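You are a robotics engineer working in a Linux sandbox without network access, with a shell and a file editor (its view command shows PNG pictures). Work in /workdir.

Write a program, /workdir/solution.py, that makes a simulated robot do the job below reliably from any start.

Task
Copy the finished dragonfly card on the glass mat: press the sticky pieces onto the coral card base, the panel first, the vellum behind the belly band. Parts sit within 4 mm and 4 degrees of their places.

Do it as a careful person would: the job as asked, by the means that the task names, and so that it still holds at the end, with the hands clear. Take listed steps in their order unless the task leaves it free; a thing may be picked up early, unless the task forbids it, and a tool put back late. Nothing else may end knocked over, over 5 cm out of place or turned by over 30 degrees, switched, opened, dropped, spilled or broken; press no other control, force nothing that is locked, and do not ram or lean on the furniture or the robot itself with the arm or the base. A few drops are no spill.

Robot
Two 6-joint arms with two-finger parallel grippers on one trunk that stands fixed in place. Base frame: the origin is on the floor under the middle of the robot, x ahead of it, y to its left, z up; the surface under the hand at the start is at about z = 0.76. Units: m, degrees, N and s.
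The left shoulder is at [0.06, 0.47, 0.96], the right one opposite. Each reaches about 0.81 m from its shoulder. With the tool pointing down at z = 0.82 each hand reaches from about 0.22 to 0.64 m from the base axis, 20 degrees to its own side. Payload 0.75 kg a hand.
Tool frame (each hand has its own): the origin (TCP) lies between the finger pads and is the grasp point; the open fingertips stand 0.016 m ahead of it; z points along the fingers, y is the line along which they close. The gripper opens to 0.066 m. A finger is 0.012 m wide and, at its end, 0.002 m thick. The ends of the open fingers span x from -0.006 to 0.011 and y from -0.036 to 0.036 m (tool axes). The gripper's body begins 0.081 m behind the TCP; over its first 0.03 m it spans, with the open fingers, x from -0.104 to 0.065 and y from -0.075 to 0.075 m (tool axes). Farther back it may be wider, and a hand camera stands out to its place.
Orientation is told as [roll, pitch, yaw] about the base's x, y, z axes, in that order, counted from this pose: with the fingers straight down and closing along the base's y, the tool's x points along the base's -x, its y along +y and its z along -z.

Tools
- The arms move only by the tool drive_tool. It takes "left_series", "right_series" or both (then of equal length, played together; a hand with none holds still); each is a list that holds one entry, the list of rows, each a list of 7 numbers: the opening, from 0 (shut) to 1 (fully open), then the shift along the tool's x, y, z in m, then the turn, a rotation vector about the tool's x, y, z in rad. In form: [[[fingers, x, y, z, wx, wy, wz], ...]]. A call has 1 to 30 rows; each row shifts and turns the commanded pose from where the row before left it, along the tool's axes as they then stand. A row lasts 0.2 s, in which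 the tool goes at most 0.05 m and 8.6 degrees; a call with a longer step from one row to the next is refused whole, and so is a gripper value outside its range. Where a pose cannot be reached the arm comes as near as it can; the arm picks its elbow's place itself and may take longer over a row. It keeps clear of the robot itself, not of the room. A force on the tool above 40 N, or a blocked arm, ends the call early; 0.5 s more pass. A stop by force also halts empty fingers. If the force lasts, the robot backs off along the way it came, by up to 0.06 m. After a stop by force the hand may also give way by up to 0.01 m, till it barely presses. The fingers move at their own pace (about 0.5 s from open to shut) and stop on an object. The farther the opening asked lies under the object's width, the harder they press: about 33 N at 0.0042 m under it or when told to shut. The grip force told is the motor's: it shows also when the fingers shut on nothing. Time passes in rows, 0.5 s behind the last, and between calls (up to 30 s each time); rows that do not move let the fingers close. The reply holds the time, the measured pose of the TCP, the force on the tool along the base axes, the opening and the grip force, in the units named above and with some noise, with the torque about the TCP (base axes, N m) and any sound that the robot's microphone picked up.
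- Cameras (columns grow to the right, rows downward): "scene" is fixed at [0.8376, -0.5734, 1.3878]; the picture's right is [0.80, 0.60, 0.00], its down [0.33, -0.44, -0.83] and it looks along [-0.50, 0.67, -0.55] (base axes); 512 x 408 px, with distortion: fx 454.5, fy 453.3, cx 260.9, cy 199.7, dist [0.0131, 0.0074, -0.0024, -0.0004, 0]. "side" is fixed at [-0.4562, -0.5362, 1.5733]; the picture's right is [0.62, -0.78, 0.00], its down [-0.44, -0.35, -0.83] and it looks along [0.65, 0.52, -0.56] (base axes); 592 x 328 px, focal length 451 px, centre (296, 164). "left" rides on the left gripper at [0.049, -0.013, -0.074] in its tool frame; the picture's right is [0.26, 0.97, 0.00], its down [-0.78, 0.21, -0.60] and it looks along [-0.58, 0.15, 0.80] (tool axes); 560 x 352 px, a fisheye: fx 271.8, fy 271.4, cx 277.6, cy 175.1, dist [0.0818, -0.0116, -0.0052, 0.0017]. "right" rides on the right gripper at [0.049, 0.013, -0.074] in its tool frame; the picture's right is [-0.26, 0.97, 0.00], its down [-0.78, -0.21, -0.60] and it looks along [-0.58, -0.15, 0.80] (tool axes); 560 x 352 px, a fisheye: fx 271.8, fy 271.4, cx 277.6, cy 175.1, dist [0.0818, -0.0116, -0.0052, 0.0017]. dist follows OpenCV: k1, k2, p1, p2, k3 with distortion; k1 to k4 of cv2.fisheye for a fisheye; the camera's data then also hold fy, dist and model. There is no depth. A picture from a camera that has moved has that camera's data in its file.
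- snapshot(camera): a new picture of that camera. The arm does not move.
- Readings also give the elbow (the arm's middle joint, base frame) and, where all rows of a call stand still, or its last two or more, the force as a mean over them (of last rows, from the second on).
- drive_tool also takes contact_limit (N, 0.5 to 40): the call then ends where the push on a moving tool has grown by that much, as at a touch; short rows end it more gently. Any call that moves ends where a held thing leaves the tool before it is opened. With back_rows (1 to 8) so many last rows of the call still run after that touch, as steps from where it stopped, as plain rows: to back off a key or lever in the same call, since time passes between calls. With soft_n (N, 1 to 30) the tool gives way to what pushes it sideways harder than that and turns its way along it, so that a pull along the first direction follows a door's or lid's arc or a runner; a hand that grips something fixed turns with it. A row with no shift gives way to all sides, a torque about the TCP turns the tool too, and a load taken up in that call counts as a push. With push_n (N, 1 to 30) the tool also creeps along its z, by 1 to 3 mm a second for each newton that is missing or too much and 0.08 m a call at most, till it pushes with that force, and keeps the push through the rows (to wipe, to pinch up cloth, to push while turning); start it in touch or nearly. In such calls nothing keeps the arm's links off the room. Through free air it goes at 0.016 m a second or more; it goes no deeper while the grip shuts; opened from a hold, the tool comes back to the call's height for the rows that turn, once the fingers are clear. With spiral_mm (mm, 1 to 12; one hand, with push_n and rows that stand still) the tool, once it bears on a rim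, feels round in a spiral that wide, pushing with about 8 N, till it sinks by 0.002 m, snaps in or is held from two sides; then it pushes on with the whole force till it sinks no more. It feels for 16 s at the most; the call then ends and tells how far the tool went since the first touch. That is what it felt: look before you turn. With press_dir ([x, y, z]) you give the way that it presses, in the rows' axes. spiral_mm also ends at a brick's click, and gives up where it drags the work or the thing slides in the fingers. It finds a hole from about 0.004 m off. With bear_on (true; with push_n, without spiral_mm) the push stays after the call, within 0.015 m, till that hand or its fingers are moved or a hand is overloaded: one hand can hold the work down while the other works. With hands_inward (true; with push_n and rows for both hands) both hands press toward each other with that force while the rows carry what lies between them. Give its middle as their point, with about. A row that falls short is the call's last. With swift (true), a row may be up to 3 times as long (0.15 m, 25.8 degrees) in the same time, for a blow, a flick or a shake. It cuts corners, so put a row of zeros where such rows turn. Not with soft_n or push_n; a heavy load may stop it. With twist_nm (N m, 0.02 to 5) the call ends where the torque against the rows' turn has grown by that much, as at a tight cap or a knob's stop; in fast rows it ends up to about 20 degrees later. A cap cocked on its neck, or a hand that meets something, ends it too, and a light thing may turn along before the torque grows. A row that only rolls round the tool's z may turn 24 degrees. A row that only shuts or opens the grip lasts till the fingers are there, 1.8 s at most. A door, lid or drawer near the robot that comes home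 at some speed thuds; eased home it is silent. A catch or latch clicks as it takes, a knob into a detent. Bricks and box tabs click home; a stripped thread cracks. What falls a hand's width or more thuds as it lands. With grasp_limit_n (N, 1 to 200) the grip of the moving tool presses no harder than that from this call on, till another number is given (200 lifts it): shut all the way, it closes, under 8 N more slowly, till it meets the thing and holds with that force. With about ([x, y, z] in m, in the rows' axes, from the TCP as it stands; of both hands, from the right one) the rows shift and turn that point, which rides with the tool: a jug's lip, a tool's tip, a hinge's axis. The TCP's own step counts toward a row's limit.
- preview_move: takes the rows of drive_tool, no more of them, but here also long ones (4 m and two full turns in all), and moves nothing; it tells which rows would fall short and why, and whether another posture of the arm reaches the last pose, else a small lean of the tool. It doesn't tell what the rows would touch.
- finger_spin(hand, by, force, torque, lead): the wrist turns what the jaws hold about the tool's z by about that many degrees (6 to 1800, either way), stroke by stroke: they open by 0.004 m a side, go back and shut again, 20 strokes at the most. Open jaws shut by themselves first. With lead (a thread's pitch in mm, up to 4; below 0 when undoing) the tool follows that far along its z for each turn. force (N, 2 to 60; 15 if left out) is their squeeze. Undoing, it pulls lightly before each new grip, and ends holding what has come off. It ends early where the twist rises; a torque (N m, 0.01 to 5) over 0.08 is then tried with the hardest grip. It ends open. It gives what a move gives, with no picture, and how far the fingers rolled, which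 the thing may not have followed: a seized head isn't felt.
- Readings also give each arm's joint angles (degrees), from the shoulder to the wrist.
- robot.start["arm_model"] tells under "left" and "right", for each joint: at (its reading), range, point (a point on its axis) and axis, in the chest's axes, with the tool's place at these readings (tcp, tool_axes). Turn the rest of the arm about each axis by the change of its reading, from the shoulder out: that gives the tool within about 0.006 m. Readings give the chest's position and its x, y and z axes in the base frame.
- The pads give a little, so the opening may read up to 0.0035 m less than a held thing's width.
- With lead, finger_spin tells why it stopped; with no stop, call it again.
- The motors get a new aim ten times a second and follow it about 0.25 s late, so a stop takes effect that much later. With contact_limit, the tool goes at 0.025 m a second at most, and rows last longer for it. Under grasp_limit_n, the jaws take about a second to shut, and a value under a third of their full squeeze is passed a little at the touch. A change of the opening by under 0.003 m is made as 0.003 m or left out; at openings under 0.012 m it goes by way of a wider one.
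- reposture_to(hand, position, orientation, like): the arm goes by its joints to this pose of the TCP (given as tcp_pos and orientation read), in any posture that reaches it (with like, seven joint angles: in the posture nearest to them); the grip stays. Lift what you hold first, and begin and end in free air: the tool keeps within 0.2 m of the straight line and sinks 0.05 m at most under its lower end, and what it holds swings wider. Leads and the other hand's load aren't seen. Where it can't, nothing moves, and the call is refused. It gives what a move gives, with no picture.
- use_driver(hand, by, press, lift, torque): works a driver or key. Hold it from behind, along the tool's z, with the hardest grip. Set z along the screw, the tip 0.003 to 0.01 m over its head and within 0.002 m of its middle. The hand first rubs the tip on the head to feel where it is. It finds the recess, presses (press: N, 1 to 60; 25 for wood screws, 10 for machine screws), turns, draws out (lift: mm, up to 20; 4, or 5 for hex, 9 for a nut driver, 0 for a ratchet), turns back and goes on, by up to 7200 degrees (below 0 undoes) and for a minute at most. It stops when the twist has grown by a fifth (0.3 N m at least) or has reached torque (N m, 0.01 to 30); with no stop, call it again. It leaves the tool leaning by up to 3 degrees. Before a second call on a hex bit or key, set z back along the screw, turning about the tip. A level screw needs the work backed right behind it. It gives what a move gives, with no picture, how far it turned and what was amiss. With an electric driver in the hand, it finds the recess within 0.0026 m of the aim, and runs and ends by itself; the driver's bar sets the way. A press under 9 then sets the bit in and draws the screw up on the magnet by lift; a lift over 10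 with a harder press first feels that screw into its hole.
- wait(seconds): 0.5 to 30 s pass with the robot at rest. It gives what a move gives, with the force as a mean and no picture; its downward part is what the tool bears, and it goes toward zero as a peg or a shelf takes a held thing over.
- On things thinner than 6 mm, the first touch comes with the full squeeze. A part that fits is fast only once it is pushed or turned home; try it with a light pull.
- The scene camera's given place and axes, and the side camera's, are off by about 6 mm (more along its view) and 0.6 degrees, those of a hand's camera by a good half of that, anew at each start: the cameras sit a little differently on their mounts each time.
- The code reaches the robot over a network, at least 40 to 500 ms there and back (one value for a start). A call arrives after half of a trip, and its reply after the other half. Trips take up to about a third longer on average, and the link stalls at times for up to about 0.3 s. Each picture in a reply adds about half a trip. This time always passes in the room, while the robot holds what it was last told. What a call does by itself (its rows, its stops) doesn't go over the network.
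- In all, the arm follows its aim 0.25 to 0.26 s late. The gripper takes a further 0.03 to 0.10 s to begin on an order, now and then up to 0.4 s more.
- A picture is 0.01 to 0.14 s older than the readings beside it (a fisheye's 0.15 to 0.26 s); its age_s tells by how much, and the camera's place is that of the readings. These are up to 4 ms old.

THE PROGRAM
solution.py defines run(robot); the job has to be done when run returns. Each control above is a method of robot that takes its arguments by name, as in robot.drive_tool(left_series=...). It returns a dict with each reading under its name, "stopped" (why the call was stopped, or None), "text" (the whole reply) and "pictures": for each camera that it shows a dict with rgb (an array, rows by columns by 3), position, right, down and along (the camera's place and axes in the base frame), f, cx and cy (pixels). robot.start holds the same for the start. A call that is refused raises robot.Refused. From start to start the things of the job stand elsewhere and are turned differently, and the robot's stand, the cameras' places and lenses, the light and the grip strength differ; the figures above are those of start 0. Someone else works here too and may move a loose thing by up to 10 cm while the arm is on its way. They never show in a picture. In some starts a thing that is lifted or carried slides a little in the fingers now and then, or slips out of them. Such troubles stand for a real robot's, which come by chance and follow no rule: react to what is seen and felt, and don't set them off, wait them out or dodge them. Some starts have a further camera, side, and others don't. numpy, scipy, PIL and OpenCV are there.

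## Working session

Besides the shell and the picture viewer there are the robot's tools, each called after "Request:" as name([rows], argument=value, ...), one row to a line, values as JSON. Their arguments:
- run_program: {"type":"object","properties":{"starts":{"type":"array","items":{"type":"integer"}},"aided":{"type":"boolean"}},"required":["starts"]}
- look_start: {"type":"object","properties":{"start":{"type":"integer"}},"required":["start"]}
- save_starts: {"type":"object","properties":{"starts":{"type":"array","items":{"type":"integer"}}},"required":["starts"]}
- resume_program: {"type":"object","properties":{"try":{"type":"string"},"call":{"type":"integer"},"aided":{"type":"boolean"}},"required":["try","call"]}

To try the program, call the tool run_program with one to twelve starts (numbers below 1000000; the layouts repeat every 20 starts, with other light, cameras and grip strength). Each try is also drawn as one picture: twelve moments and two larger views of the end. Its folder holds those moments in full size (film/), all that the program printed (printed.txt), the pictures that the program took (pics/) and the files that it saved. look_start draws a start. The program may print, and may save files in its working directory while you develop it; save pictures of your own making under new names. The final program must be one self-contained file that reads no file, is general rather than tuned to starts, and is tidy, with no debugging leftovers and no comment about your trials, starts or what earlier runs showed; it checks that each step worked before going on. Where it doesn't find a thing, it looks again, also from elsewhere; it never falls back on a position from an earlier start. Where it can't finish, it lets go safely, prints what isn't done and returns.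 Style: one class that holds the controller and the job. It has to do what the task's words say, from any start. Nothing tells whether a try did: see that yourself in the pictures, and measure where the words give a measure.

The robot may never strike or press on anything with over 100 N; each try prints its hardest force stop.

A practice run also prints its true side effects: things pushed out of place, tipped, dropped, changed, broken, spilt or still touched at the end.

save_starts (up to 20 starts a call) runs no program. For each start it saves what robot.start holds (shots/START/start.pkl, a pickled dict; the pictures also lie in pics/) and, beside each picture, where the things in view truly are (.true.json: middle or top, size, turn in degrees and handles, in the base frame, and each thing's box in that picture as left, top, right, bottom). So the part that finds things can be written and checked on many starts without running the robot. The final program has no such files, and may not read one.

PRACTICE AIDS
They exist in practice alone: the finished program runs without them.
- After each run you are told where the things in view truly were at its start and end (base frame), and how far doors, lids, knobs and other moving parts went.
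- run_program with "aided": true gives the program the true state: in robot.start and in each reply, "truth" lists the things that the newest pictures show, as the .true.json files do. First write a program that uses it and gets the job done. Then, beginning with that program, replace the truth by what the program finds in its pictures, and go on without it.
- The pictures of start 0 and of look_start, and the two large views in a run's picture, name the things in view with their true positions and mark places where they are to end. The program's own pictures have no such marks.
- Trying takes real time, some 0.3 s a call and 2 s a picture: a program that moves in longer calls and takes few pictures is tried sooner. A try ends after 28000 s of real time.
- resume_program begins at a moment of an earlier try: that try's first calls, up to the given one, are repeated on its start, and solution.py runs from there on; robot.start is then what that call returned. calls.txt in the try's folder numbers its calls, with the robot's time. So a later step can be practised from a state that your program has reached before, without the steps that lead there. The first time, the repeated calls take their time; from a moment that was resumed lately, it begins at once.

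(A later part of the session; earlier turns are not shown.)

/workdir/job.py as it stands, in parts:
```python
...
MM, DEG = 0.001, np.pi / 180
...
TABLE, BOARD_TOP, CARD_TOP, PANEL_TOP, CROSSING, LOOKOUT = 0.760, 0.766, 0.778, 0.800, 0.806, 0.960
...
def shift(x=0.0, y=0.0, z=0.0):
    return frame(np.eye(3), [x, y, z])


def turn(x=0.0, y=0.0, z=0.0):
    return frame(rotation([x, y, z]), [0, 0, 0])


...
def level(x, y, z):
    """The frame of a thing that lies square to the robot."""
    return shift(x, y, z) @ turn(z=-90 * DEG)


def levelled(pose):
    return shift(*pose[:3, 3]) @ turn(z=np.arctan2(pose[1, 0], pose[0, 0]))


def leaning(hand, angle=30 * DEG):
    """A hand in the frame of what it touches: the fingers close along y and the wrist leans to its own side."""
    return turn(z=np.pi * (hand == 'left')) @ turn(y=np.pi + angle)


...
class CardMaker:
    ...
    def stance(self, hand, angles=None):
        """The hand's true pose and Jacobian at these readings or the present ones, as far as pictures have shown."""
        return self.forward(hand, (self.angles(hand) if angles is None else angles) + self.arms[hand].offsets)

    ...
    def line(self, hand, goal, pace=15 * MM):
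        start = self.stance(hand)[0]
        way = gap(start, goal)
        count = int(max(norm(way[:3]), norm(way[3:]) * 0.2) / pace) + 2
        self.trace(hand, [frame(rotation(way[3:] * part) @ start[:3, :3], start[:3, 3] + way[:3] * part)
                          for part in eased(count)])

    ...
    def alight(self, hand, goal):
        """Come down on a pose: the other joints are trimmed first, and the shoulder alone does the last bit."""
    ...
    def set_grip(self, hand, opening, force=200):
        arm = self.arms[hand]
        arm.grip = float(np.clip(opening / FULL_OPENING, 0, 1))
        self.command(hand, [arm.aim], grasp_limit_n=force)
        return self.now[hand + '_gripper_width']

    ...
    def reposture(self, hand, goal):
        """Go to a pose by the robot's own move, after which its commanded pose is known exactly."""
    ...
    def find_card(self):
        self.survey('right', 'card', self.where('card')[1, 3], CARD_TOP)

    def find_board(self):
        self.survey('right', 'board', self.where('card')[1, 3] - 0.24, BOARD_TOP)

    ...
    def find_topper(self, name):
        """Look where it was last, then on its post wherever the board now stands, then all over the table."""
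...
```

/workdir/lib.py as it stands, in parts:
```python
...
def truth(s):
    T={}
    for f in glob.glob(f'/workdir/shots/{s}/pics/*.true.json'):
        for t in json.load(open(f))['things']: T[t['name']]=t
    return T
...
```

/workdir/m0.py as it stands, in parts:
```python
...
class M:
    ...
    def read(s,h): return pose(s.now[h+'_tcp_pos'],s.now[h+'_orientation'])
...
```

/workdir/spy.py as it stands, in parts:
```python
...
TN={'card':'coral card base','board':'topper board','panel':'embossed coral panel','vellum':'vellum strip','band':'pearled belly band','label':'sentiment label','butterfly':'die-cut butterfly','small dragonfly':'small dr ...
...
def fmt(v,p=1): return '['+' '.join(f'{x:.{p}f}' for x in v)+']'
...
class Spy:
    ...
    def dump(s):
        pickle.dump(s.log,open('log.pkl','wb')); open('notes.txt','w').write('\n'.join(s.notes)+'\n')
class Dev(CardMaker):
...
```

Request:
run_program(starts=[0,20,40,60], aided=true)

```text
start 0: the program ran to its end; ended at 74 s after 31 calls; force stops 0; side effects: dc vellum is still touched; picture: runs/035_start0/film.png
truly, at the start (base frame, m): embossed coral panel middle [0.377, 0.284, 0.799], turned -90.0 degrees; vellum strip middle [0.296, -0.127, 0.782], turned -95.0 degrees; pearled belly band middle [0.351, -0.132, 0.783], turned -95.0 degrees; sentiment label middle [0.401, -0.192, 0.783], turned -95.0 degrees; die-cut butterfly middle [0.312, -0.227, 0.784], turned -95.0 degrees; small dragonfly middle [0.45, -0.194, 0.784], turned -95.0 degrees; large dragonfly middle [0.432, -0.088, 0.784], turned -95.0 degrees; topper board middle [0.371, -0.134, 0.771], turned -95.0 degrees; coral card base middle [0.385, 0.1, 0.777], turned -90.0 degrees; card platform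 middle [0.385, 0.1, 0.769], turned -90.0 degrees; yellow blending tool middle [0.56, -0.255, 0.796], turned -90.0 degrees; pink dye pad lid middle [0.586, -0.105, 0.778], turned -67.0 degrees; pink dye ink pad middle [0.586, -0.105, 0.773], turned -67.0 degrees; coral dye pad lid middle [0.602, -0.143, 0.778], turned -67.0 degrees; panel board middle [0.377, 0.284, 0.779], turned -90.0 degrees; coral dye ink pad middle [0.602, -0.143, 0.773], turned -67.0 degrees
truly, at the end (base frame, m): embossed coral panel middle [0.377, 0.284, 0.799], turned -90.0 degrees; vellum strip middle [0.296, -0.135, 0.848], turned -95.0 degrees; pearled belly band middle [0.35, -0.133, 0.783], turned -95.0 degrees; sentiment label middle [0.4, -0.193, 0.783], turned -95.0 degrees; die-cut butterfly middle [0.311, -0.228, 0.784], turned -95.0 degrees; small dragonfly middle [0.449, -0.195, 0.784], turned -95.0 degrees; large dragonfly middle [0.431, -0.089, 0.784], turned -95.0 degrees; topper board middle [0.37, -0.135, 0.771], turned -95.0 degrees; panel board middle [0.377, 0.284, 0.779], turned -90.0 degrees; coral card base middle [0.385, 0.1, 0.777], turned -90.0 degrees; card platform middle [0.385, 0.1, 0.769], turned -90.0 degrees; yellow blending tool middle [0.56, -0.255, 0.796], turned -90.0 degrees; pink dye pad lid middle [0.586, -0.105, 0.778], turned -67.0 degrees; pink dye ink pad middle [0.586, -0.105, 0.773], turned -67.0 degrees; coral dye pad lid middle [0.602, -0.143, 0.778], turned -67.0 degrees; coral dye ink pad middle [0.602, -0.143, 0.773], turned -67.0 degrees
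truly, parts that move: leaf folder flap turns from 0 (shut) to 178 (open) degrees: -0 at the start, -0 to -0 on the way, -0 at the end; orange card flap turns from 0 (shut) to 178 (open) degrees: -0 at the start, -0 to -0 on the way, -0 at the end
PEEL 1 18 9 8 8.2 -0.126 t0 [0.782, 0.783] | -0.133 t0 0.782
   [1 1] 0.0268 -0.127 t0 [0.782, 0.783] | -0.134 t0 0.782
   [2 3] 0.0268 -0.129 t1 [0.783, 0.785] | -0.135 t1 0.784
   [-2 12] 0.0268 -0.126 t38 [0.781, 0.795] | -0.135 t0 0.782
   [-0 13] 0.0268 -0.127 t12 [0.778, 0.795] | -0.135 t0 0.782
   [-0 16] 0.0268 -0.127 t14 [0.777, 0.799] | -0.135 t0 0.782
   [0 20] 0.0268 -0.128 t17 [0.776, 0.802] | -0.135 t0 0.782
   [-0 26] 0.0268 -0.129 t21 [0.776, 0.809] | -0.135 t0 0.782
   [0 30] 0.0268 -0.131 t23 [0.777, 0.813] | -0.135 t0 0.782
   [-1 40] 0.0268 -0.132 t28 [0.779, 0.822] | -0.135 t0 0.782
   [2 54] 0.0268 -0.139 t34 [0.784, 0.837] | -0.135 t0 0.782
   [0 70] 0.0268 -0.137 t33 [0.8, 0.853] | -0.135 t0 0.782
   [-2 91] 0.0268 -0.135 t33 [0.822, 0.874] | -0.135 t0 0.782

start 20: the program ran to its end; ended at 65 s after 31 calls; force stops 0; side effects: dc vellum is still touched; picture: runs/035_start20/film.png
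truly, at the start (base frame, m): embossed coral panel middle [0.377, 0.284, 0.799], turned -90.0 degrees; vellum strip middle [0.296, -0.127, 0.782], turned -95.0 degrees; pearled belly band middle [0.351, -0.132, 0.783], turned -95.0 degrees; sentiment label middle [0.401, -0.192, 0.783], turned -95.0 degrees; die-cut butterfly middle [0.312, -0.227, 0.784], turned -95.0 degrees; small dragonfly middle [0.45, -0.194, 0.784], turned -95.0 degrees; large dragonfly middle [0.432, -0.088, 0.784], turned -95.0 degrees; coral card base middle [0.385, 0.1, 0.777], turned -90.0 degrees; card platform middle [0.385, 0.1, 0.769], turned -90.0 degrees; topper board middle [0.371, -0.134, 0.771], turned -95.0 degrees; yellow blending tool middle [0.56, -0.255, 0.796], turned -90.0 degrees; panel board middle [0.377, 0.284, 0.779], turned -90.0 degrees; pink dye pad lid middle [0.586, -0.105, 0.778], turned -67.0 degrees; coral dye pad lid middle [0.602, -0.142, 0.778], turned -67.0 degrees; pink dye ink pad middle [0.586, -0.105, 0.773], turned -67.0 degrees; coral dye ink pad middle [0.602, -0.142, 0.773], turned -67.0 degrees
truly, at the end (base frame, m): embossed coral panel middle [0.377, 0.284, 0.799], turned -90.0 degrees; vellum strip middle [0.298, -0.107, 0.846], turned -96.0 degrees; pearled belly band middle [0.352, -0.131, 0.783], turned -95.0 degrees; sentiment label middle [0.402, -0.191, 0.783], turned -95.0 degrees; die-cut butterfly middle [0.313, -0.227, 0.784], turned -95.0 degrees; small dragonfly middle [0.451, -0.193, 0.784], turned -95.0 degrees; large dragonfly middle [0.432, -0.087, 0.784], turned -95.0 degrees; topper board middle [0.372, -0.133, 0.771], turned -95.0 degrees; panel board middle [0.377, 0.284, 0.779], turned -90.0 degrees; coral card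 base middle [0.385, 0.1, 0.777], turned -90.0 degrees; card platform middle [0.385, 0.1, 0.769], turned -90.0 degrees; pink dye pad lid middle [0.586, -0.105, 0.778], turned -67.0 degrees; yellow blending tool middle [0.56, -0.255, 0.796], turned -90.0 degrees; pink dye ink pad middle [0.586, -0.105, 0.773], turned -67.0 degrees; coral dye pad lid middle [0.602, -0.142, 0.778], turned -67.0 degrees; coral dye ink pad middle [0.602, -0.142, 0.773], turned -67.0 degrees
truly, parts that move: orange card flap turns from 0 (shut) to 178 (open) degrees: -0 at the start, -0 to -0 on the way, -0 at the end
PEEL 2 18 9 5 6.5 -0.126 t0 [0.782, 0.784] | -0.133 t0 0.783
   [-0 1] 0.0267 -0.125 t3 [0.78, 0.785] | -0.133 t0 0.782
   [-3 6] 0.0267 -0.123 t1 [0.779, 0.79] | -0.133 t0 0.782
   [-2 8] 0.0267 -0.124 t9 [0.778, 0.792] | -0.133 t0 0.782
   [-4 13] 0.0267 -0.122 t13 [0.776, 0.796] | -0.133 t0 0.782
   [-4 16] 0.0267 -0.123 t15 [0.775, 0.799] | -0.133 t0 0.782
   [-6 19] 0.0267 -0.122 t17 [0.773, 0.802] | -0.133 t0 0.782
   [-9 25] 0.0267 -0.121 t23 [0.77, 0.809] | -0.133 t0 0.782
   [-12 31] 0.0267 -0.122 t28 [0.769, 0.815] | -0.133 t0 0.782
   [-14 40] 0.0267 -0.123 t33 [0.772, 0.823] | -0.133 t0 0.782
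   [-19 55] 0.0267 -0.118 t33 [0.787, 0.839] | -0.133 t0 0.782
   [-25 70] 0.0267 -0.113 t36 [0.797, 0.853] | -0.133 t0 0.782
   [-32 91] 0.0267 -0.107 t36 [0.818, 0.874] | -0.133 t0 0.782

start 40: the program ran to its end; ended at 58 s after 29 calls; force stops 0; side effects: dc vellum is still touched; picture: runs/035_start40/film.png
truly, at the start (base frame, m): embossed coral panel middle [0.377, 0.284, 0.799], turned -90.0 degrees; vellum strip middle [0.296, -0.127, 0.782], turned -95.0 degrees; pearled belly band middle [0.351, -0.132, 0.783], turned -95.0 degrees; sentiment label middle [0.401, -0.192, 0.783], turned -95.0 degrees; die-cut butterfly middle [0.312, -0.227, 0.784], turned -95.0 degrees; small dragonfly middle [0.45, -0.194, 0.784], turned -95.0 degrees; large dragonfly middle [0.432, -0.088, 0.784], turned -95.0 degrees; coral card base middle [0.385, 0.1, 0.777], turned -90.0 degrees; panel board middle [0.377, 0.284, 0.779], turned -90.0 degrees; card platform middle [0.385, 0.1, 0.769], turned -90.0 degrees; topper board middle [0.371, -0.134, 0.771], turned -95.0 degrees; yellow blending tool middle [0.56, -0.255, 0.796], turned -90.0 degrees; pink dye pad lid middle [0.586, -0.105, 0.778], turned -67.0 degrees; pink dye ink pad middle [0.586, -0.105, 0.773], turned -67.0 degrees; coral dye pad lid middle [0.602, -0.142, 0.778], turned -67.0 degrees; coral dye ink pad middle [0.602, -0.142, 0.773], turned -67.0 degrees
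truly, at the end (base frame, m): embossed coral panel middle [0.377, 0.284, 0.799], turned -90.0 degrees; vellum strip middle [0.298, -0.109, 0.847], turned -95.0 degrees; pearled belly band middle [0.352, -0.132, 0.783], turned -95.0 degrees; sentiment label middle [0.402, -0.191, 0.783], turned -95.0 degrees; die-cut butterfly middle [0.314, -0.227, 0.784], turned -95.0 degrees; small dragonfly middle [0.451, -0.193, 0.784], turned -95.0 degrees; large dragonfly middle [0.433, -0.087, 0.784], turned -95.0 degrees; topper board middle [0.372, -0.133, 0.771], turned -95.0 degrees; panel board middle [0.377, 0.284, 0.779], turned -90.0 degrees; coral card base middle [0.385, 0.1, 0.777], turned -90.0 degrees; card platform middle [0.385, 0.1, 0.769], turned -90.0 degrees; yellow blending tool middle [0.56, -0.255, 0.796], turned -90.0 degrees; pink dye pad lid middle [0.586, -0.105, 0.778], turned -67.0 degrees; pink dye ink pad middle [0.586, -0.105, 0.773], turned -67.0 degrees; coral dye pad lid middle [0.602, -0.142, 0.778], turned -67.0 degrees; coral dye ink pad middle [0.602, -0.142, 0.773], turned -67.0 degrees
truly, parts that move: leaf folder flap turns from 0 (shut) to 178 (open) degrees: -0 at the start, -0 to -0 on the way, -0 at the end; orange card flap turns from 0 (shut) to 178 (open) degrees: -0 at the start, -0 to -0 on the way, -0 at the end
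PEEL 3 28 9 5 6.7 -0.127 t0 [0.782, 0.783] | -0.134 t0 0.782
   [-1 2] 0.0266 -0.127 t3 [0.781, 0.785] | -0.133 t0 0.782
   [-4 10] 0.0266 -0.124 t10 [0.778, 0.792] | -0.133 t0 0.782
   [-4 9] 0.0266 -0.125 t9 [0.778, 0.792] | -0.133 t0 0.782
   [-5 13] 0.0266 -0.124 t12 [0.777, 0.796] | -0.133 t0 0.782
   [-6 15] 0.0266 -0.123 t14 [0.776, 0.798] | -0.133 t0 0.782
   [-7 20] 0.0266 -0.124 t17 [0.774, 0.803] | -0.133 t0 0.782
   [-7 24] 0.0266 -0.124 t21 [0.773, 0.807] | -0.133 t0 0.782
   [-11 30] 0.0266 -0.123 t26 [0.771, 0.813] | -0.133 t0 0.782
   [-15 41] 0.0266 -0.124 t32 [0.772, 0.824] | -0.133 t0 0.782
   [-18 55] 0.0266 -0.122 t34 [0.784, 0.838] | -0.133 t0 0.782
   [-26 70] 0.0266 -0.114 t33 [0.801, 0.854] | -0.133 t0 0.782
   [-31 90] 0.0266 -0.109 t34 [0.82, 0.873] | -0.133 t0 0.782

start 60: the program ran to its end; ended at 103 s after 54 calls; force stops 0; side effects: dc vellum is still touched; picture: runs/035_start60/film.png
truly, at the start (base frame, m): embossed coral panel middle [0.377, 0.284, 0.799], turned -90.0 degrees; vellum strip middle [0.296, -0.127, 0.782], turned -95.0 degrees; pearled belly band middle [0.351, -0.132, 0.783], turned -95.0 degrees; sentiment label middle [0.401, -0.192, 0.783], turned -95.0 degrees; die-cut butterfly middle [0.312, -0.227, 0.784], turned -95.0 degrees; small dragonfly middle [0.45, -0.194, 0.784], turned -95.0 degrees; large dragonfly middle [0.432, -0.088, 0.784], turned -95.0 degrees; coral card base middle [0.385, 0.1, 0.777], turned -90.0 degrees; card platform middle [0.385, 0.1, 0.769], turned -90.0 degrees; topper board middle [0.371, -0.134, 0.771], turned -95.0 degrees; panel board middle [0.377, 0.284, 0.779], turned -90.0 degrees; yellow blending tool middle [0.56, -0.255, 0.796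], turned -90.0 degrees; pink dye pad lid middle [0.586, -0.105, 0.778], turned -67.0 degrees; coral dye pad lid middle [0.602, -0.142, 0.778], turned -67.0 degrees; pink dye ink pad middle [0.586, -0.105, 0.773], turned -67.0 degrees; coral dye ink pad middle [0.602, -0.142, 0.773], turned -67.0 degrees
truly, at the end (base frame, m): embossed coral panel middle [0.377, 0.284, 0.799], turned -90.0 degrees; vellum strip middle [0.298, -0.128, 0.8], turned -95.0 degrees; pearled belly band middle [0.351, -0.133, 0.783], turned -95.0 degrees; sentiment label middle [0.401, -0.192, 0.783], turned -95.0 degrees; die-cut butterfly middle [0.312, -0.228, 0.784], turned -95.0 degrees; small dragonfly middle [0.45, -0.194, 0.784], turned -95.0 degrees; large dragonfly middle [0.431, -0.088, 0.784], turned -95.0 degrees; topper board middle [0.371, -0.135, 0.771], turned -95.0 degrees; panel board middle [0.377, 0.284, 0.779], turned -90.0 degrees; coral card base middle [0.385, 0.1, 0.777], turned -90.0 degrees; card platform middle [0.385, 0.1, 0.769], turned -90.0 degrees; yellow blending tool middle [0.56, -0.255, 0.796], turned -90.0 degrees; pink dye pad lid middle [0.586, -0.105, 0.778], turned -67.0 degrees; coral dye pad lid middle [0.602, -0.142, 0.778], turned -67.0 degrees; coral dye ink pad middle [0.602, -0.142, 0.773], turned -67.0 degrees; wooden stamp middle [0.535, -0.355, 0.772], turned -82.0 degrees
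truly, parts that move: orange card flap turns from 0 (shut) to 178 (open) degrees: -0 at the start, -0 to -0 on the way, -0 at the end
PEEL 0 47 10 5 5.1 -0.127 t0 [0.782, 0.783] | -0.134 t0 0.782
   [1 2] 0.0266 -0.127 t1 [0.781, 0.786] | -0.134 t0 0.782
   [0 6] 0.0266 -0.127 t4 [0.781, 0.789] | -0.134 t0 0.782
   [-0 9] 0.0266 -0.127 t2 [0.782, 0.79] | -0.134 t0 0.782
   [-1 12] 0.0266 -0.126 t10 [0.781, 0.794] | -0.134 t0 0.782
   [-0 15] 0.0266 -0.127 t14 [0.78, 0.797] | -0.134 t0 0.782
   [-2 21] 0.0266 -0.126 t18 [0.778, 0.803] | -0.134 t0 0.782
   [-2 24] 0.0266 -0.126 t21 [0.777, 0.806] | -0.134 t0 0.782
 back -0.126 t2 [0.781, 0.784] | -0.134 t0 0.782
PEEL 0 0 8 5 5.2 -0.127 t2 [0.781, 0.784] | -0.134 t0 0.782
   [-1 3] 0.0269 -0.126 t2 [0.779, 0.787] | -0.135 t0 0.782
   [-1 7] 0.0269 -0.127 t2 [0.777, 0.791] | -0.135 t0 0.782
   [-1 9] 0.0269 -0.127 t2 [0.776, 0.793] | -0.135 t0 0.782
   [-1 12] 0.0269 -0.127 t2 [0.776, 0.796] | -0.135 t0 0.782
   [-0 17] 0.0269 -0.127 t2 [0.775, 0.801] | -0.135 t0 0.782
   [1 19] 0.0269 -0.129 t2 [0.776, 0.804] | -0.135 t0 0.782
   [1 24] 0.0269 -0.129 t2 [0.78, 0.808] | -0.135 t0 0.782
   [0 30] 0.0269 -0.128 t2 [0.786, 0.814] | -0.135 t0 0.782
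```

```bash
cd /workdir && cat > e27.py <<'EOF'
def counter():
    n=int(open('/workdir/counter').read()); open('/workdir/counter','w').write(str(n+1)); return n
def run(robot):
    spy=Spy(robot); m=Dev(spy); spy.m=m; h='right'; n='vellum'
    try:
        k=counter()
        m.reposture('left', level(0.38, 0.3, LOOKOUT + 0.03) @ leaning('left')); m.reposture('right', level(0.39, -0.03, LOOKOUT) @ leaning('right'))
        m.find_card(); m.find_board(); m.find_topper(n); t=m.things[n]
        def tv():
            v=spy.truth[TN[n]]; b=spy.truth[TN['board']]; return f"{v['centre'][1]} t{v['tilt']} {v['foot_top_z']} | {b['centre'][1]} {b['yaw']} t{b['tilt']}"
        def peel(x,depth,F,path):
            P=levelled(t.pose); G=lambda dx,dz,r=0:P@shift((x+dx)*MM,0,(dz-depth)*MM)@turn(z=r*DEG)@leaning(h)
            m.set_grip(h,.045); m.line(h,G(0,depth+12)); m.alight(h,G(0,0)); m.set_grip(h,0,F); print('PEEL',k,x,depth,F,m.now['right_grasp_force'],tv())
            for p in path:
                m.line(h,G(*p),2*MM); print('  ',fmt((inv(G(0,0)@inv(leaning(h)))@m.stance(h)[0])[[0,2],3]/MM,0),m.now['right_gripper_width'],tv())
        if k%3==0: peel(0,8,6,[(-4,.5),(0,1),(0,5),(0,10),(0,20)])
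        if k%3==1: peel(0,8,6,[(0,.5,6),(0,1),(0,5),(0,10),(0,20)])
        if k%3==2: peel(9,8,6,[(-4,1),(-6,5),(-7,10),(-9,20)])
    except InterruptedError as e: print(e,tv())
    finally: spy.dump()
EOF
echo 0 > counter; cat job.py spy.py e27.py > solution.py
```

```text
(no output)
```

Request:
run_program(starts=[1,4,7,8,10,18], aided=true)

```text
start 1: the program ran to its end; ended at 41 s after 21 calls; force stops 0; side effects: dc vellum is still touched; picture: runs/036_start1/film.png
truly, at the start (base frame, m): embossed coral panel middle [0.385, 0.287, 0.799], turned -83.0 degrees; vellum strip middle [0.281, -0.165, 0.782], turned -86.0 degrees; pearled belly band middle [0.336, -0.161, 0.783], turned -86.0 degrees; sentiment label middle [0.395, -0.212, 0.783], turned -86.0 degrees; die-cut butterfly middle [0.313, -0.261, 0.784], turned -86.0 degrees; small dragonfly middle [0.444, -0.206, 0.784], turned -86.0 degrees; large dragonfly middle [0.408, -0.104, 0.784], turned -86.0 degrees; coral card base middle [0.385, 0.1, 0.777], turned -90.0 degrees; card platform middle [0.385, 0.1, 0.769], turned -90.0 degrees; topper board middle [0.356, -0.159, 0.771], turned -86.0 degrees; panel board middle [0.385, 0.287, 0.779], turned -83.0 degrees; yellow blending tool middle [0.56, -0.255, 0.796], turned -90.0 degrees; pink dye pad lid middle [0.591, -0.114, 0.778], turned -67.0 degrees; orange card flap middle [0.639, 0.016, 0.768], turned to -0.0 degrees (shut 0.0, open 178.0); pink dye ink pad middle [0.591, -0.114, 0.773], turned -67.0 degrees; coral dye pad lid middle [0.607, -0.152, 0.778], turned -67.0 degrees
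truly, at the end (base frame, m): embossed coral panel middle [0.385, 0.287, 0.799], turned -83.0 degrees; vellum strip middle [0.281, -0.164, 0.8], turned -86.0 degrees; pearled belly band middle [0.336, -0.16, 0.795], turned -86.0 degrees; sentiment label middle [0.394, -0.212, 0.79], turned -86.0 degrees; die-cut butterfly middle [0.313, -0.261, 0.8], turned -86.0 degrees; small dragonfly middle [0.443, -0.206, 0.786], turned -86.0 degrees; large dragonfly middle [0.408, -0.104, 0.789], turned -86.0 degrees; topper board middle [0.355, -0.159, 0.781], turned -86.0 degrees; panel board middle [0.385, 0.287, 0.779], turned -83.0 degrees; yellow blending tool middle [0.56, -0.255, 0.796], turned -90.0 degrees; coral card base middle [0.385, 0.1, 0.777], turned -90.0 degrees; card platform middle [0.385, 0.1, 0.769], turned -90.0 degrees; wooden stamp middle [0.535, -0.355, 0.772], turned -82.0 degrees; pink dye pad lid middle [0.591, -0.114, 0.778], turned -67.0 degrees; coral dye pad lid middle [0.607, -0.152, 0.778], turned -67.0 degrees; coral dye ink pad middle [0.607, -0.152, 0.773], turned -67.0 degrees
truly, parts that move: orange card flap turns from 0 (shut) to 178 (open) degrees: -0 at the start, -0 to -0 on the way, -0 at the end; leaf folder flap turns from 0 (shut) to 178 (open) degrees: -0 at the start, -0 to -0 on the way, -0 at the end
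PEEL 3 0 8 6 4.1 -0.164 t0 [0.782, 0.783] | -0.159 -86.0 t0
   [-2 0] 0.0269 -0.162 t0 [0.782, 0.783] | -0.157 -86.0 t0
   [-0 0] 0.0269 -0.164 t0 [0.782, 0.783] | -0.159 -86.0 t0
   [0 4] 0.0269 -0.165 t1 [0.785, 0.786] | -0.159 -86.0 t1
   [-1 10] 0.0269 -0.164 t3 [0.79, 0.792] | -0.159 -86.0 t3
21 TRUTH MOVED topper board [0.356, -0.159, 0.776] -86.0 [0.355, -0.159, 0.781] -86.0
   [-0 20] 0.0267 -0.164 t6 [0.798, 0.802] | -0.159 -86.0 t6

start 4: the program ran to its end; ended at 47 s after 22 calls; force stops 0; side effects: dc vellum is still touched; picture: runs/036_start4/film.png
truly, at the start (base frame, m): embossed coral panel middle [0.421, 0.171, 0.799], turned -90.0 degrees; vellum strip middle [0.335, -0.246, 0.782], turned -92.0 degrees; pearled belly band middle [0.39, -0.248, 0.783], turned -92.0 degrees; sentiment label middle [0.443, -0.304, 0.783], turned -92.0 degrees; die-cut butterfly middle [0.357, -0.345, 0.784], turned -92.0 degrees; small dragonfly middle [0.492, -0.303, 0.784], turned -92.0 degrees; large dragonfly middle [0.467, -0.198, 0.784], turned -92.0 degrees; topper board middle [0.41, -0.248, 0.771], turned -92.0 degrees; coral card base middle [0.435, 0.0, 0.777], turned -90.0 degrees; card platform middle [0.435, 0.0, 0.769], turned -90.0 degrees; panel board middle [0.421, 0.171, 0.779], turned -90.0 degrees; yellow blending tool middle [0.61, -0.355, 0.796], turned -90.0 degrees; wooden stamp middle [0.585, -0.455, 0.772], turned -82.0 degrees; pink dye pad lid middle [0.651, -0.215, 0.778], turned -66.0 degrees; pink dye ink pad middle [0.651, -0.215, 0.773], turned -66.0 degrees; coral dye pad lid middle [0.667, -0.253, 0.778], turned -66.0 degrees
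truly, at the end (base frame, m): embossed coral panel middle [0.421, 0.171, 0.799], turned -90.0 degrees; vellum strip middle [0.336, -0.238, 0.791], turned -91.0 degrees; pearled belly band middle [0.39, -0.243, 0.783], turned -92.0 degrees; sentiment label middle [0.443, -0.3, 0.783], turned -92.0 degrees; die-cut butterfly middle [0.356, -0.341, 0.784], turned -92.0 degrees; small dragonfly middle [0.492, -0.299, 0.784], turned -92.0 degrees; large dragonfly middle [0.467, -0.194, 0.784], turned -92.0 degrees; topper board middle [0.409, -0.244, 0.771], turned -92.0 degrees; panel board middle [0.421, 0.171, 0.779], turned -90.0 degrees; coral card base middle [0.435, 0.0, 0.777], turned -90.0 degrees; card platform middle [0.435, 0.0, 0.769], turned -90.0 degrees; yellow blending tool middle [0.61, -0.355, 0.796], turned -90.0 degrees; pink dye pad lid middle [0.651, -0.215, 0.778], turned -66.0 degrees; pink dye ink pad middle [0.651, -0.215, 0.773], turned -66.0 degrees; wooden stamp middle [0.585, -0.455, 0.772], turned -82.0 degrees; coral dye pad lid middle [0.667, -0.253, 0.778], turned -66.0 degrees
truly, parts that move: peach card blank front turns from 0 (shut) to 178 (open) degrees: 2.4 at the start, 2.4 to 2.4 on the way, 2.4 at the end; leaf folder flap turns from 0 (shut) to 178 (open) degrees: -0 at the start, -0 to -0 on the way, -0 at the end; orange card flap turns from 0 (shut) to 178 (open) degrees: -0 at the start, -0 to -0 on the way, -0 at the end
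PEEL 2 9 8 6 7.0 -0.246 t0 [0.782, 0.783] | -0.248 -92.0 t0
   [-4 1] 0.0269 -0.242 t1 [0.783, 0.785] | -0.245 -92.0 t1
   [-4 2] 0.0269 -0.241 t1 [0.784, 0.787] | -0.244 -92.0 t1
21 TRUTH MOVED topper board [0.411, -0.244, 0.773] -92.0 [0.409, -0.242, 0.776] -92.0
   [-6 10] 0.0266 -0.239 t4 [0.79, 0.794] | -0.242 -92.0 t3
22 TRUTH MOVED topper board [0.409, -0.242, 0.776] -92.0 [0.409, -0.244, 0.771] -92.0
   [-10 21] 0.0269 -0.238 t1 [0.778, 0.804] | -0.244 -92.0 t0

start 7: the program ran to its end; ended at 46 s after 22 calls; force stops 0; side effects: none; picture: runs/036_start7/film.png
truly, at the start (base frame, m): embossed coral panel middle [0.41, 0.285, 0.799], turned -99.0 degrees; vellum strip middle [0.341, -0.209, 0.782], turned -89.0 degrees; pearled belly band middle [0.396, -0.208, 0.783], turned -89.0 degrees; sentiment label middle [0.452, -0.262, 0.783], turned -89.0 degrees; die-cut butterfly middle [0.368, -0.307, 0.784], turned -89.0 degrees; small dragonfly middle [0.501, -0.259, 0.784], turned -89.0 degrees; large dragonfly middle [0.471, -0.155, 0.784], turned -89.0 degrees; coral card base middle [0.435, 0.05, 0.777], turned -90.0 degrees; card platform middle [0.435, 0.05, 0.769], turned -90.0 degrees; topper board middle [0.416, -0.207, 0.771], turned -89.0 degrees; panel board middle [0.41, 0.285, 0.779], turned -99.0 degrees; yellow blending tool middle [0.61, -0.305, 0.796], turned -90.0 degrees; pink dye pad lid middle [0.636, -0.156, 0.778], turned -68.0 degrees; pink dye ink pad middle [0.636, -0.156, 0.773], turned -68.0 degrees; coral dye pad lid middle [0.652, -0.194, 0.778], turned -68.0 degrees; coral dye ink pad middle [0.652, -0.194, 0.773], turned -68.0 degrees
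truly, at the end (base frame, m): embossed coral panel middle [0.41, 0.285, 0.799], turned -99.0 degrees; vellum strip middle [0.341, -0.209, 0.782], turned -89.0 degrees; pearled belly band middle [0.396, -0.208, 0.783], turned -89.0 degrees; sentiment label middle [0.452, -0.262, 0.783], turned -89.0 degrees; die-cut butterfly middle [0.368, -0.307, 0.784], turned -89.0 degrees; small dragonfly middle [0.501, -0.259, 0.784], turned -89.0 degrees; large dragonfly middle [0.471, -0.155, 0.784], turned -89.0 degrees; topper board middle [0.416, -0.207, 0.771], turned -89.0 degrees; panel board middle [0.41, 0.285, 0.779], turned -99.0 degrees; yellow blending tool middle [0.61, -0.305, 0.796], turned -90.0 degrees; coral card base middle [0.435, 0.05, 0.777], turned -90.0 degrees; card platform middle [0.435, 0.05, 0.769], turned -90.0 degrees; pink dye pad lid middle [0.636, -0.156, 0.778], turned -68.0 degrees; pink dye ink pad middle [0.636, -0.156, 0.773], turned -68.0 degrees; wooden stamp middle [0.585, -0.405, 0.772], turned -82.0 degrees; coral dye pad lid middle [0.652, -0.194, 0.778], turned -68.0 degrees
truly, parts that move: orange card flap turns from 0 (shut) to 178 (open) degrees: -0 at the start, -0 to -0 on the way, -0 at the end
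PEEL 0 0 8 6 5.8 -0.209 t0 [0.782, 0.783] | -0.207 -89.0 t0
   [-3 -0] 0.0 -0.209 t0 [0.782, 0.783] | -0.207 -89.0 t0
   [-1 2] 0.0 -0.209 t0 [0.782, 0.783] | -0.207 -89.0 t0
   [1 4] 0.0 -0.209 t0 [0.782, 0.783] | -0.207 -89.0 t0
   [-0 10] 0.0 -0.209 t0 [0.782, 0.783] | -0.207 -89.0 t0
   [0 20] 0.0 -0.209 t0 [0.782, 0.783] | -0.207 -89.0 t0

start 8: the program ran to its end; ended at 41 s after 19 calls; force stops 0; side effects: dc vellum is still touched; dc vellum does not stay where it was left; picture: runs/036_start8/film.png
truly, at the start (base frame, m): embossed coral panel middle [0.387, 0.156, 0.799], turned -96.0 degrees; vellum strip middle [0.294, -0.305, 0.782], turned -81.0 degrees; pearled belly band middle [0.349, -0.296, 0.783], turned -81.0 degrees; sentiment label middle [0.412, -0.342, 0.783], turned -81.0 degrees; die-cut butterfly middle [0.335, -0.398, 0.784], turned -81.0 degrees; small dragonfly middle [0.46, -0.331, 0.784], turned -81.0 degrees; large dragonfly middle [0.415, -0.233, 0.784], turned -81.0 degrees; coral card base middle [0.385, -0.05, 0.777], turned -90.0 degrees; card platform middle [0.385, -0.05, 0.769], turned -90.0 degrees; panel board middle [0.387, 0.156, 0.779], turned -96.0 degrees; topper board middle [0.368, -0.293, 0.771], turned -81.0 degrees; yellow blending tool middle [0.56, -0.405, 0.796], turned -90.0 degrees; pink dye pad lid middle [0.596, -0.271, 0.778], turned -66.0 degrees; wooden stamp middle [0.535, -0.505, 0.772], turned -82.0 degrees; coral dye pad lid middle [0.613, -0.308, 0.778], turned -66.0 degrees; pink blending tool middle [0.63, -0.405, 0.796], turned -90.0 degrees
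truly, at the end (base frame, m): embossed coral panel middle [0.387, 0.156, 0.799], turned -96.0 degrees; vellum strip middle [0.296, -0.305, 0.798], turned -81.0 degrees; pearled belly band middle [0.35, -0.297, 0.794], turned -81.0 degrees; sentiment label middle [0.413, -0.342, 0.789], turned -81.0 degrees; die-cut butterfly middle [0.336, -0.398, 0.798], turned -81.0 degrees; small dragonfly middle [0.461, -0.332, 0.786], turned -81.0 degrees; large dragonfly middle [0.417, -0.234, 0.788], turned -81.0 degrees; topper board middle [0.368, -0.294, 0.78], turned -81.0 degrees; panel board middle [0.387, 0.156, 0.779], turned -96.0 degrees; coral card base middle [0.385, -0.05, 0.777], turned -90.0 degrees; card platform middle [0.385, -0.05, 0.769], turned -90.0 degrees; yellow blending tool middle [0.56, -0.405, 0.796], turned -90.0 degrees; pink dye pad lid middle [0.596, -0.271, 0.778], turned -66.0 degrees; pink dye ink pad middle [0.596, -0.271, 0.773], turned -66.0 degrees; coral dye pad lid middle [0.613, -0.308, 0.778], turned -66.0 degrees; coral dye ink pad middle [0.613, -0.308, 0.773], turned -66.0 degrees
truly, parts that move: peach card blank front turns from 0 (shut) to 178 (open) degrees: 2.4 at the start, 2.4 to 2.4 on the way, 2.4 at the end; orange card flap turns from 0 (shut) to 178 (open) degrees: -0 at the start, -0 to -0 on the way, -0 at the end
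PEEL 1 0 8 6 4.9 -0.305 t0 [0.782, 0.783] | -0.293 -81.0 t0
   [0 0] 0.0278 -0.306 t0 [0.781, 0.783] | -0.293 -80.0 t0
   [0 1] 0.0269 -0.306 t0 [0.781, 0.783] | -0.293 -80.0 t0
   [-0 3] 0.0269 -0.306 t1 [0.783, 0.785] | -0.294 -80.0 t1
   [-0 10] 0.0269 -0.306 t2 [0.788, 0.791] | -0.294 -81.0 t2
19 TRUTH MOVED topper board [0.368, -0.294, 0.775] -81.0 [0.368, -0.294, 0.78] -81.0
   [-1 20] 0.0266 -0.305 t5 [0.796, 0.8] | -0.294 -81.0 t5

start 10: the program ran to its end; ended at 47 s after 22 calls; force stops 0; side effects: dc vellum is still touched; picture: runs/036_start10/film.png
truly, at the start (base frame, m): embossed coral panel middle [0.377, 0.118, 0.799], turned -88.0 degrees; vellum strip middle [0.283, -0.368, 0.782], turned -91.0 degrees; pearled belly band middle [0.338, -0.369, 0.783], turned -91.0 degrees; sentiment label middle [0.391, -0.425, 0.783], turned -91.0 degrees; die-cut butterfly middle [0.306, -0.467, 0.784], turned -91.0 degrees; small dragonfly middle [0.44, -0.424, 0.784], turned -91.0 degrees; large dragonfly middle [0.415, -0.319, 0.784], turned -91.0 degrees; coral card base middle [0.385, -0.1, 0.777], turned -90.0 degrees; card platform middle [0.385, -0.1, 0.769], turned -90.0 degrees; panel board middle [0.377, 0.118, 0.779], turned -88.0 degrees; topper board middle [0.358, -0.37, 0.771], turned -91.0 degrees; yellow blending tool middle [0.56, -0.455, 0.796], turned -90.0 degrees; wooden stamp middle [0.535, -0.555, 0.772], turned -82.0 degrees; orange card flap middle [0.637, -0.186, 0.768], turned to -0.0 degrees (shut 0.0, open 178.0); leaf folder flap middle [0.652, 0.128, 0.769], turned to -0.0 degrees (shut 0.0, open 178.0); leaf embossing folder middle [0.652, 0.128, 0.767], turned -58.0 degrees
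truly, at the end (base frame, m): embossed coral panel middle [0.377, 0.118, 0.799], turned -88.0 degrees; vellum strip middle [0.283, -0.362, 0.789], turned -91.0 degrees; pearled belly band middle [0.337, -0.365, 0.783], turned -92.0 degrees; sentiment label middle [0.39, -0.422, 0.783], turned -92.0 degrees; die-cut butterfly middle [0.304, -0.462, 0.784], turned -92.0 degrees; small dragonfly middle [0.439, -0.422, 0.784], turned -92.0 degrees; large dragonfly middle [0.415, -0.316, 0.784], turned -92.0 degrees; topper board middle [0.357, -0.366, 0.771], turned -92.0 degrees; panel board middle [0.377, 0.118, 0.779], turned -88.0 degrees; yellow blending tool middle [0.56, -0.455, 0.796], turned -90.0 degrees; coral card base middle [0.385, -0.1, 0.777], turned -90.0 degrees; card platform middle [0.385, -0.1, 0.769], turned -90.0 degrees; wooden stamp middle [0.535, -0.555, 0.772], turned -82.0 degrees; pink dye pad lid middle [0.594, -0.319, 0.778], turned -65.0 degrees; pink dye ink pad middle [0.594, -0.319, 0.773], turned -65.0 degrees; coral dye pad lid middle [0.611, -0.356, 0.778], turned -65.0 degrees
truly, parts that move: orange card flap turns from 0 (shut) to 178 (open) degrees: -0 at the start, -0 to -0 on the way, -0 at the end; leaf folder flap turns from 0 (shut) to 178 (open) degrees: -0 at the start, -0 to -0 on the way, -0 at the end; peach card blank front turns from 0 (shut) to 178 (open) degrees: 2.4 at the start, 2.4 to 2.4 on the way, 2.4 at the end; dragonfly greeting card front turns from 0 (shut) to 178 (open) degrees: -0 at the start, -0 to -0 on the way, -0 at the end
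PEEL 5 9 8 6 5.7 -0.368 t0 [0.782, 0.783] | -0.37 -91.0 t0
19 TRUTH MOVED topper board [0.358, -0.37, 0.771] -91.0 [0.358, -0.366, 0.771] -92.0
   [-4 1] 0.0269 -0.364 t0 [0.782, 0.783] | -0.366 -92.0 t0
   [-6 3] 0.0269 -0.362 t0 [0.78, 0.785] | -0.366 -92.0 t0
   [-7 9] 0.0269 -0.362 t0 [0.777, 0.791] | -0.366 -92.0 t0
   [-9 20] 0.0269 -0.362 t0 [0.776, 0.803] | -0.366 -92.0 t0

start 18: the program ran to its end; ended at 49 s after 22 calls; force stops 0; side effects: none; picture: runs/036_start18/film.png
truly, at the start (base frame, m): embossed coral panel middle [0.371, 0.234, 0.799], turned -102.0 degrees; vellum strip middle [0.316, -0.27, 0.782], turned -90.0 degrees; pearled belly band middle [0.371, -0.27, 0.783], turned -90.0 degrees; sentiment label middle [0.426, -0.326, 0.783], turned -90.0 degrees; die-cut butterfly middle [0.34, -0.368, 0.784], turned -90.0 degrees; small dragonfly middle [0.475, -0.324, 0.784], turned -90.0 degrees; large dragonfly middle [0.447, -0.219, 0.784], turned -90.0 degrees; coral card base middle [0.385, 0.0, 0.777], turned -90.0 degrees; card platform middle [0.385, 0.0, 0.769], turned -90.0 degrees; panel board middle [0.371, 0.234, 0.779], turned -102.0 degrees; topper board middle [0.391, -0.27, 0.771], turned -90.0 degrees; yellow blending tool middle [0.56, -0.355, 0.796], turned -90.0 degrees; wooden stamp middle [0.535, -0.455, 0.772], turned -82.0 degrees; pink dye pad lid middle [0.591, -0.215, 0.778], turned -66.0 degrees; coral dye pad lid middle [0.608, -0.253, 0.778], turned -66.0 degrees; pink blending tool middle [0.63, -0.355, 0.796], turned -90.0 degrees
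truly, at the end (base frame, m): embossed coral panel middle [0.371, 0.234, 0.799], turned -102.0 degrees; vellum strip middle [0.316, -0.269, 0.782], turned -90.0 degrees; pearled belly band middle [0.371, -0.269, 0.783], turned -90.0 degrees; sentiment label middle [0.426, -0.325, 0.783], turned -90.0 degrees; die-cut butterfly middle [0.34, -0.367, 0.784], turned -90.0 degrees; small dragonfly middle [0.475, -0.323, 0.784], turned -90.0 degrees; large dragonfly middle [0.447, -0.218, 0.784], turned -90.0 degrees; topper board middle [0.391, -0.269, 0.771], turned -90.0 degrees; panel board middle [0.371, 0.234, 0.779], turned -102.0 degrees; yellow blending tool middle [0.56, -0.355, 0.796], turned -90.0 degrees; pink dye pad lid middle [0.591, -0.215, 0.778], turned -66.0 degrees; pink dye ink pad middle [0.591, -0.215, 0.773], turned -66.0 degrees; wooden stamp middle [0.535, -0.455, 0.772], turned -82.0 degrees; coral card base middle [0.385, 0.0, 0.777], turned -90.0 degrees; card platform middle [0.385, 0.0, 0.769], turned -90.0 degrees; coral dye pad lid middle [0.608, -0.253, 0.778], turned -66.0 degrees
truly, parts that move: peach card blank front turns from 0 (shut) to 178 (open) degrees: 2.4 at the start, 2.4 to 2.4 on the way, 2.4 at the end; leaf folder flap turns from 0 (shut) to 178 (open) degrees: -0 at the start, -0 to -0 on the way, -0 at the end; orange card flap turns from 0 (shut) to 178 (open) degrees: -0 at the start, -0 to -0 on the way, -0 at the end
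PEEL 4 0 8 6 5.7 -0.27 t0 [0.782, 0.783] | -0.27 -90.0 t0
   [2 -1] 0.0278 -0.27 t0 [0.781, 0.783] | -0.27 -90.0 t0
   [0 -1] 0.0268 -0.269 t0 [0.782, 0.783] | -0.27 -90.0 t0
   [-1 5] 0.0268 -0.268 t2 [0.786, 0.788] | -0.269 -91.0 t2
stopped in row 7 (right hand): the held thing left the tool; the commanded pose is now the measured one -0.269 t0 [0.781, 0.783] | -0.269 -90.0 t0
```

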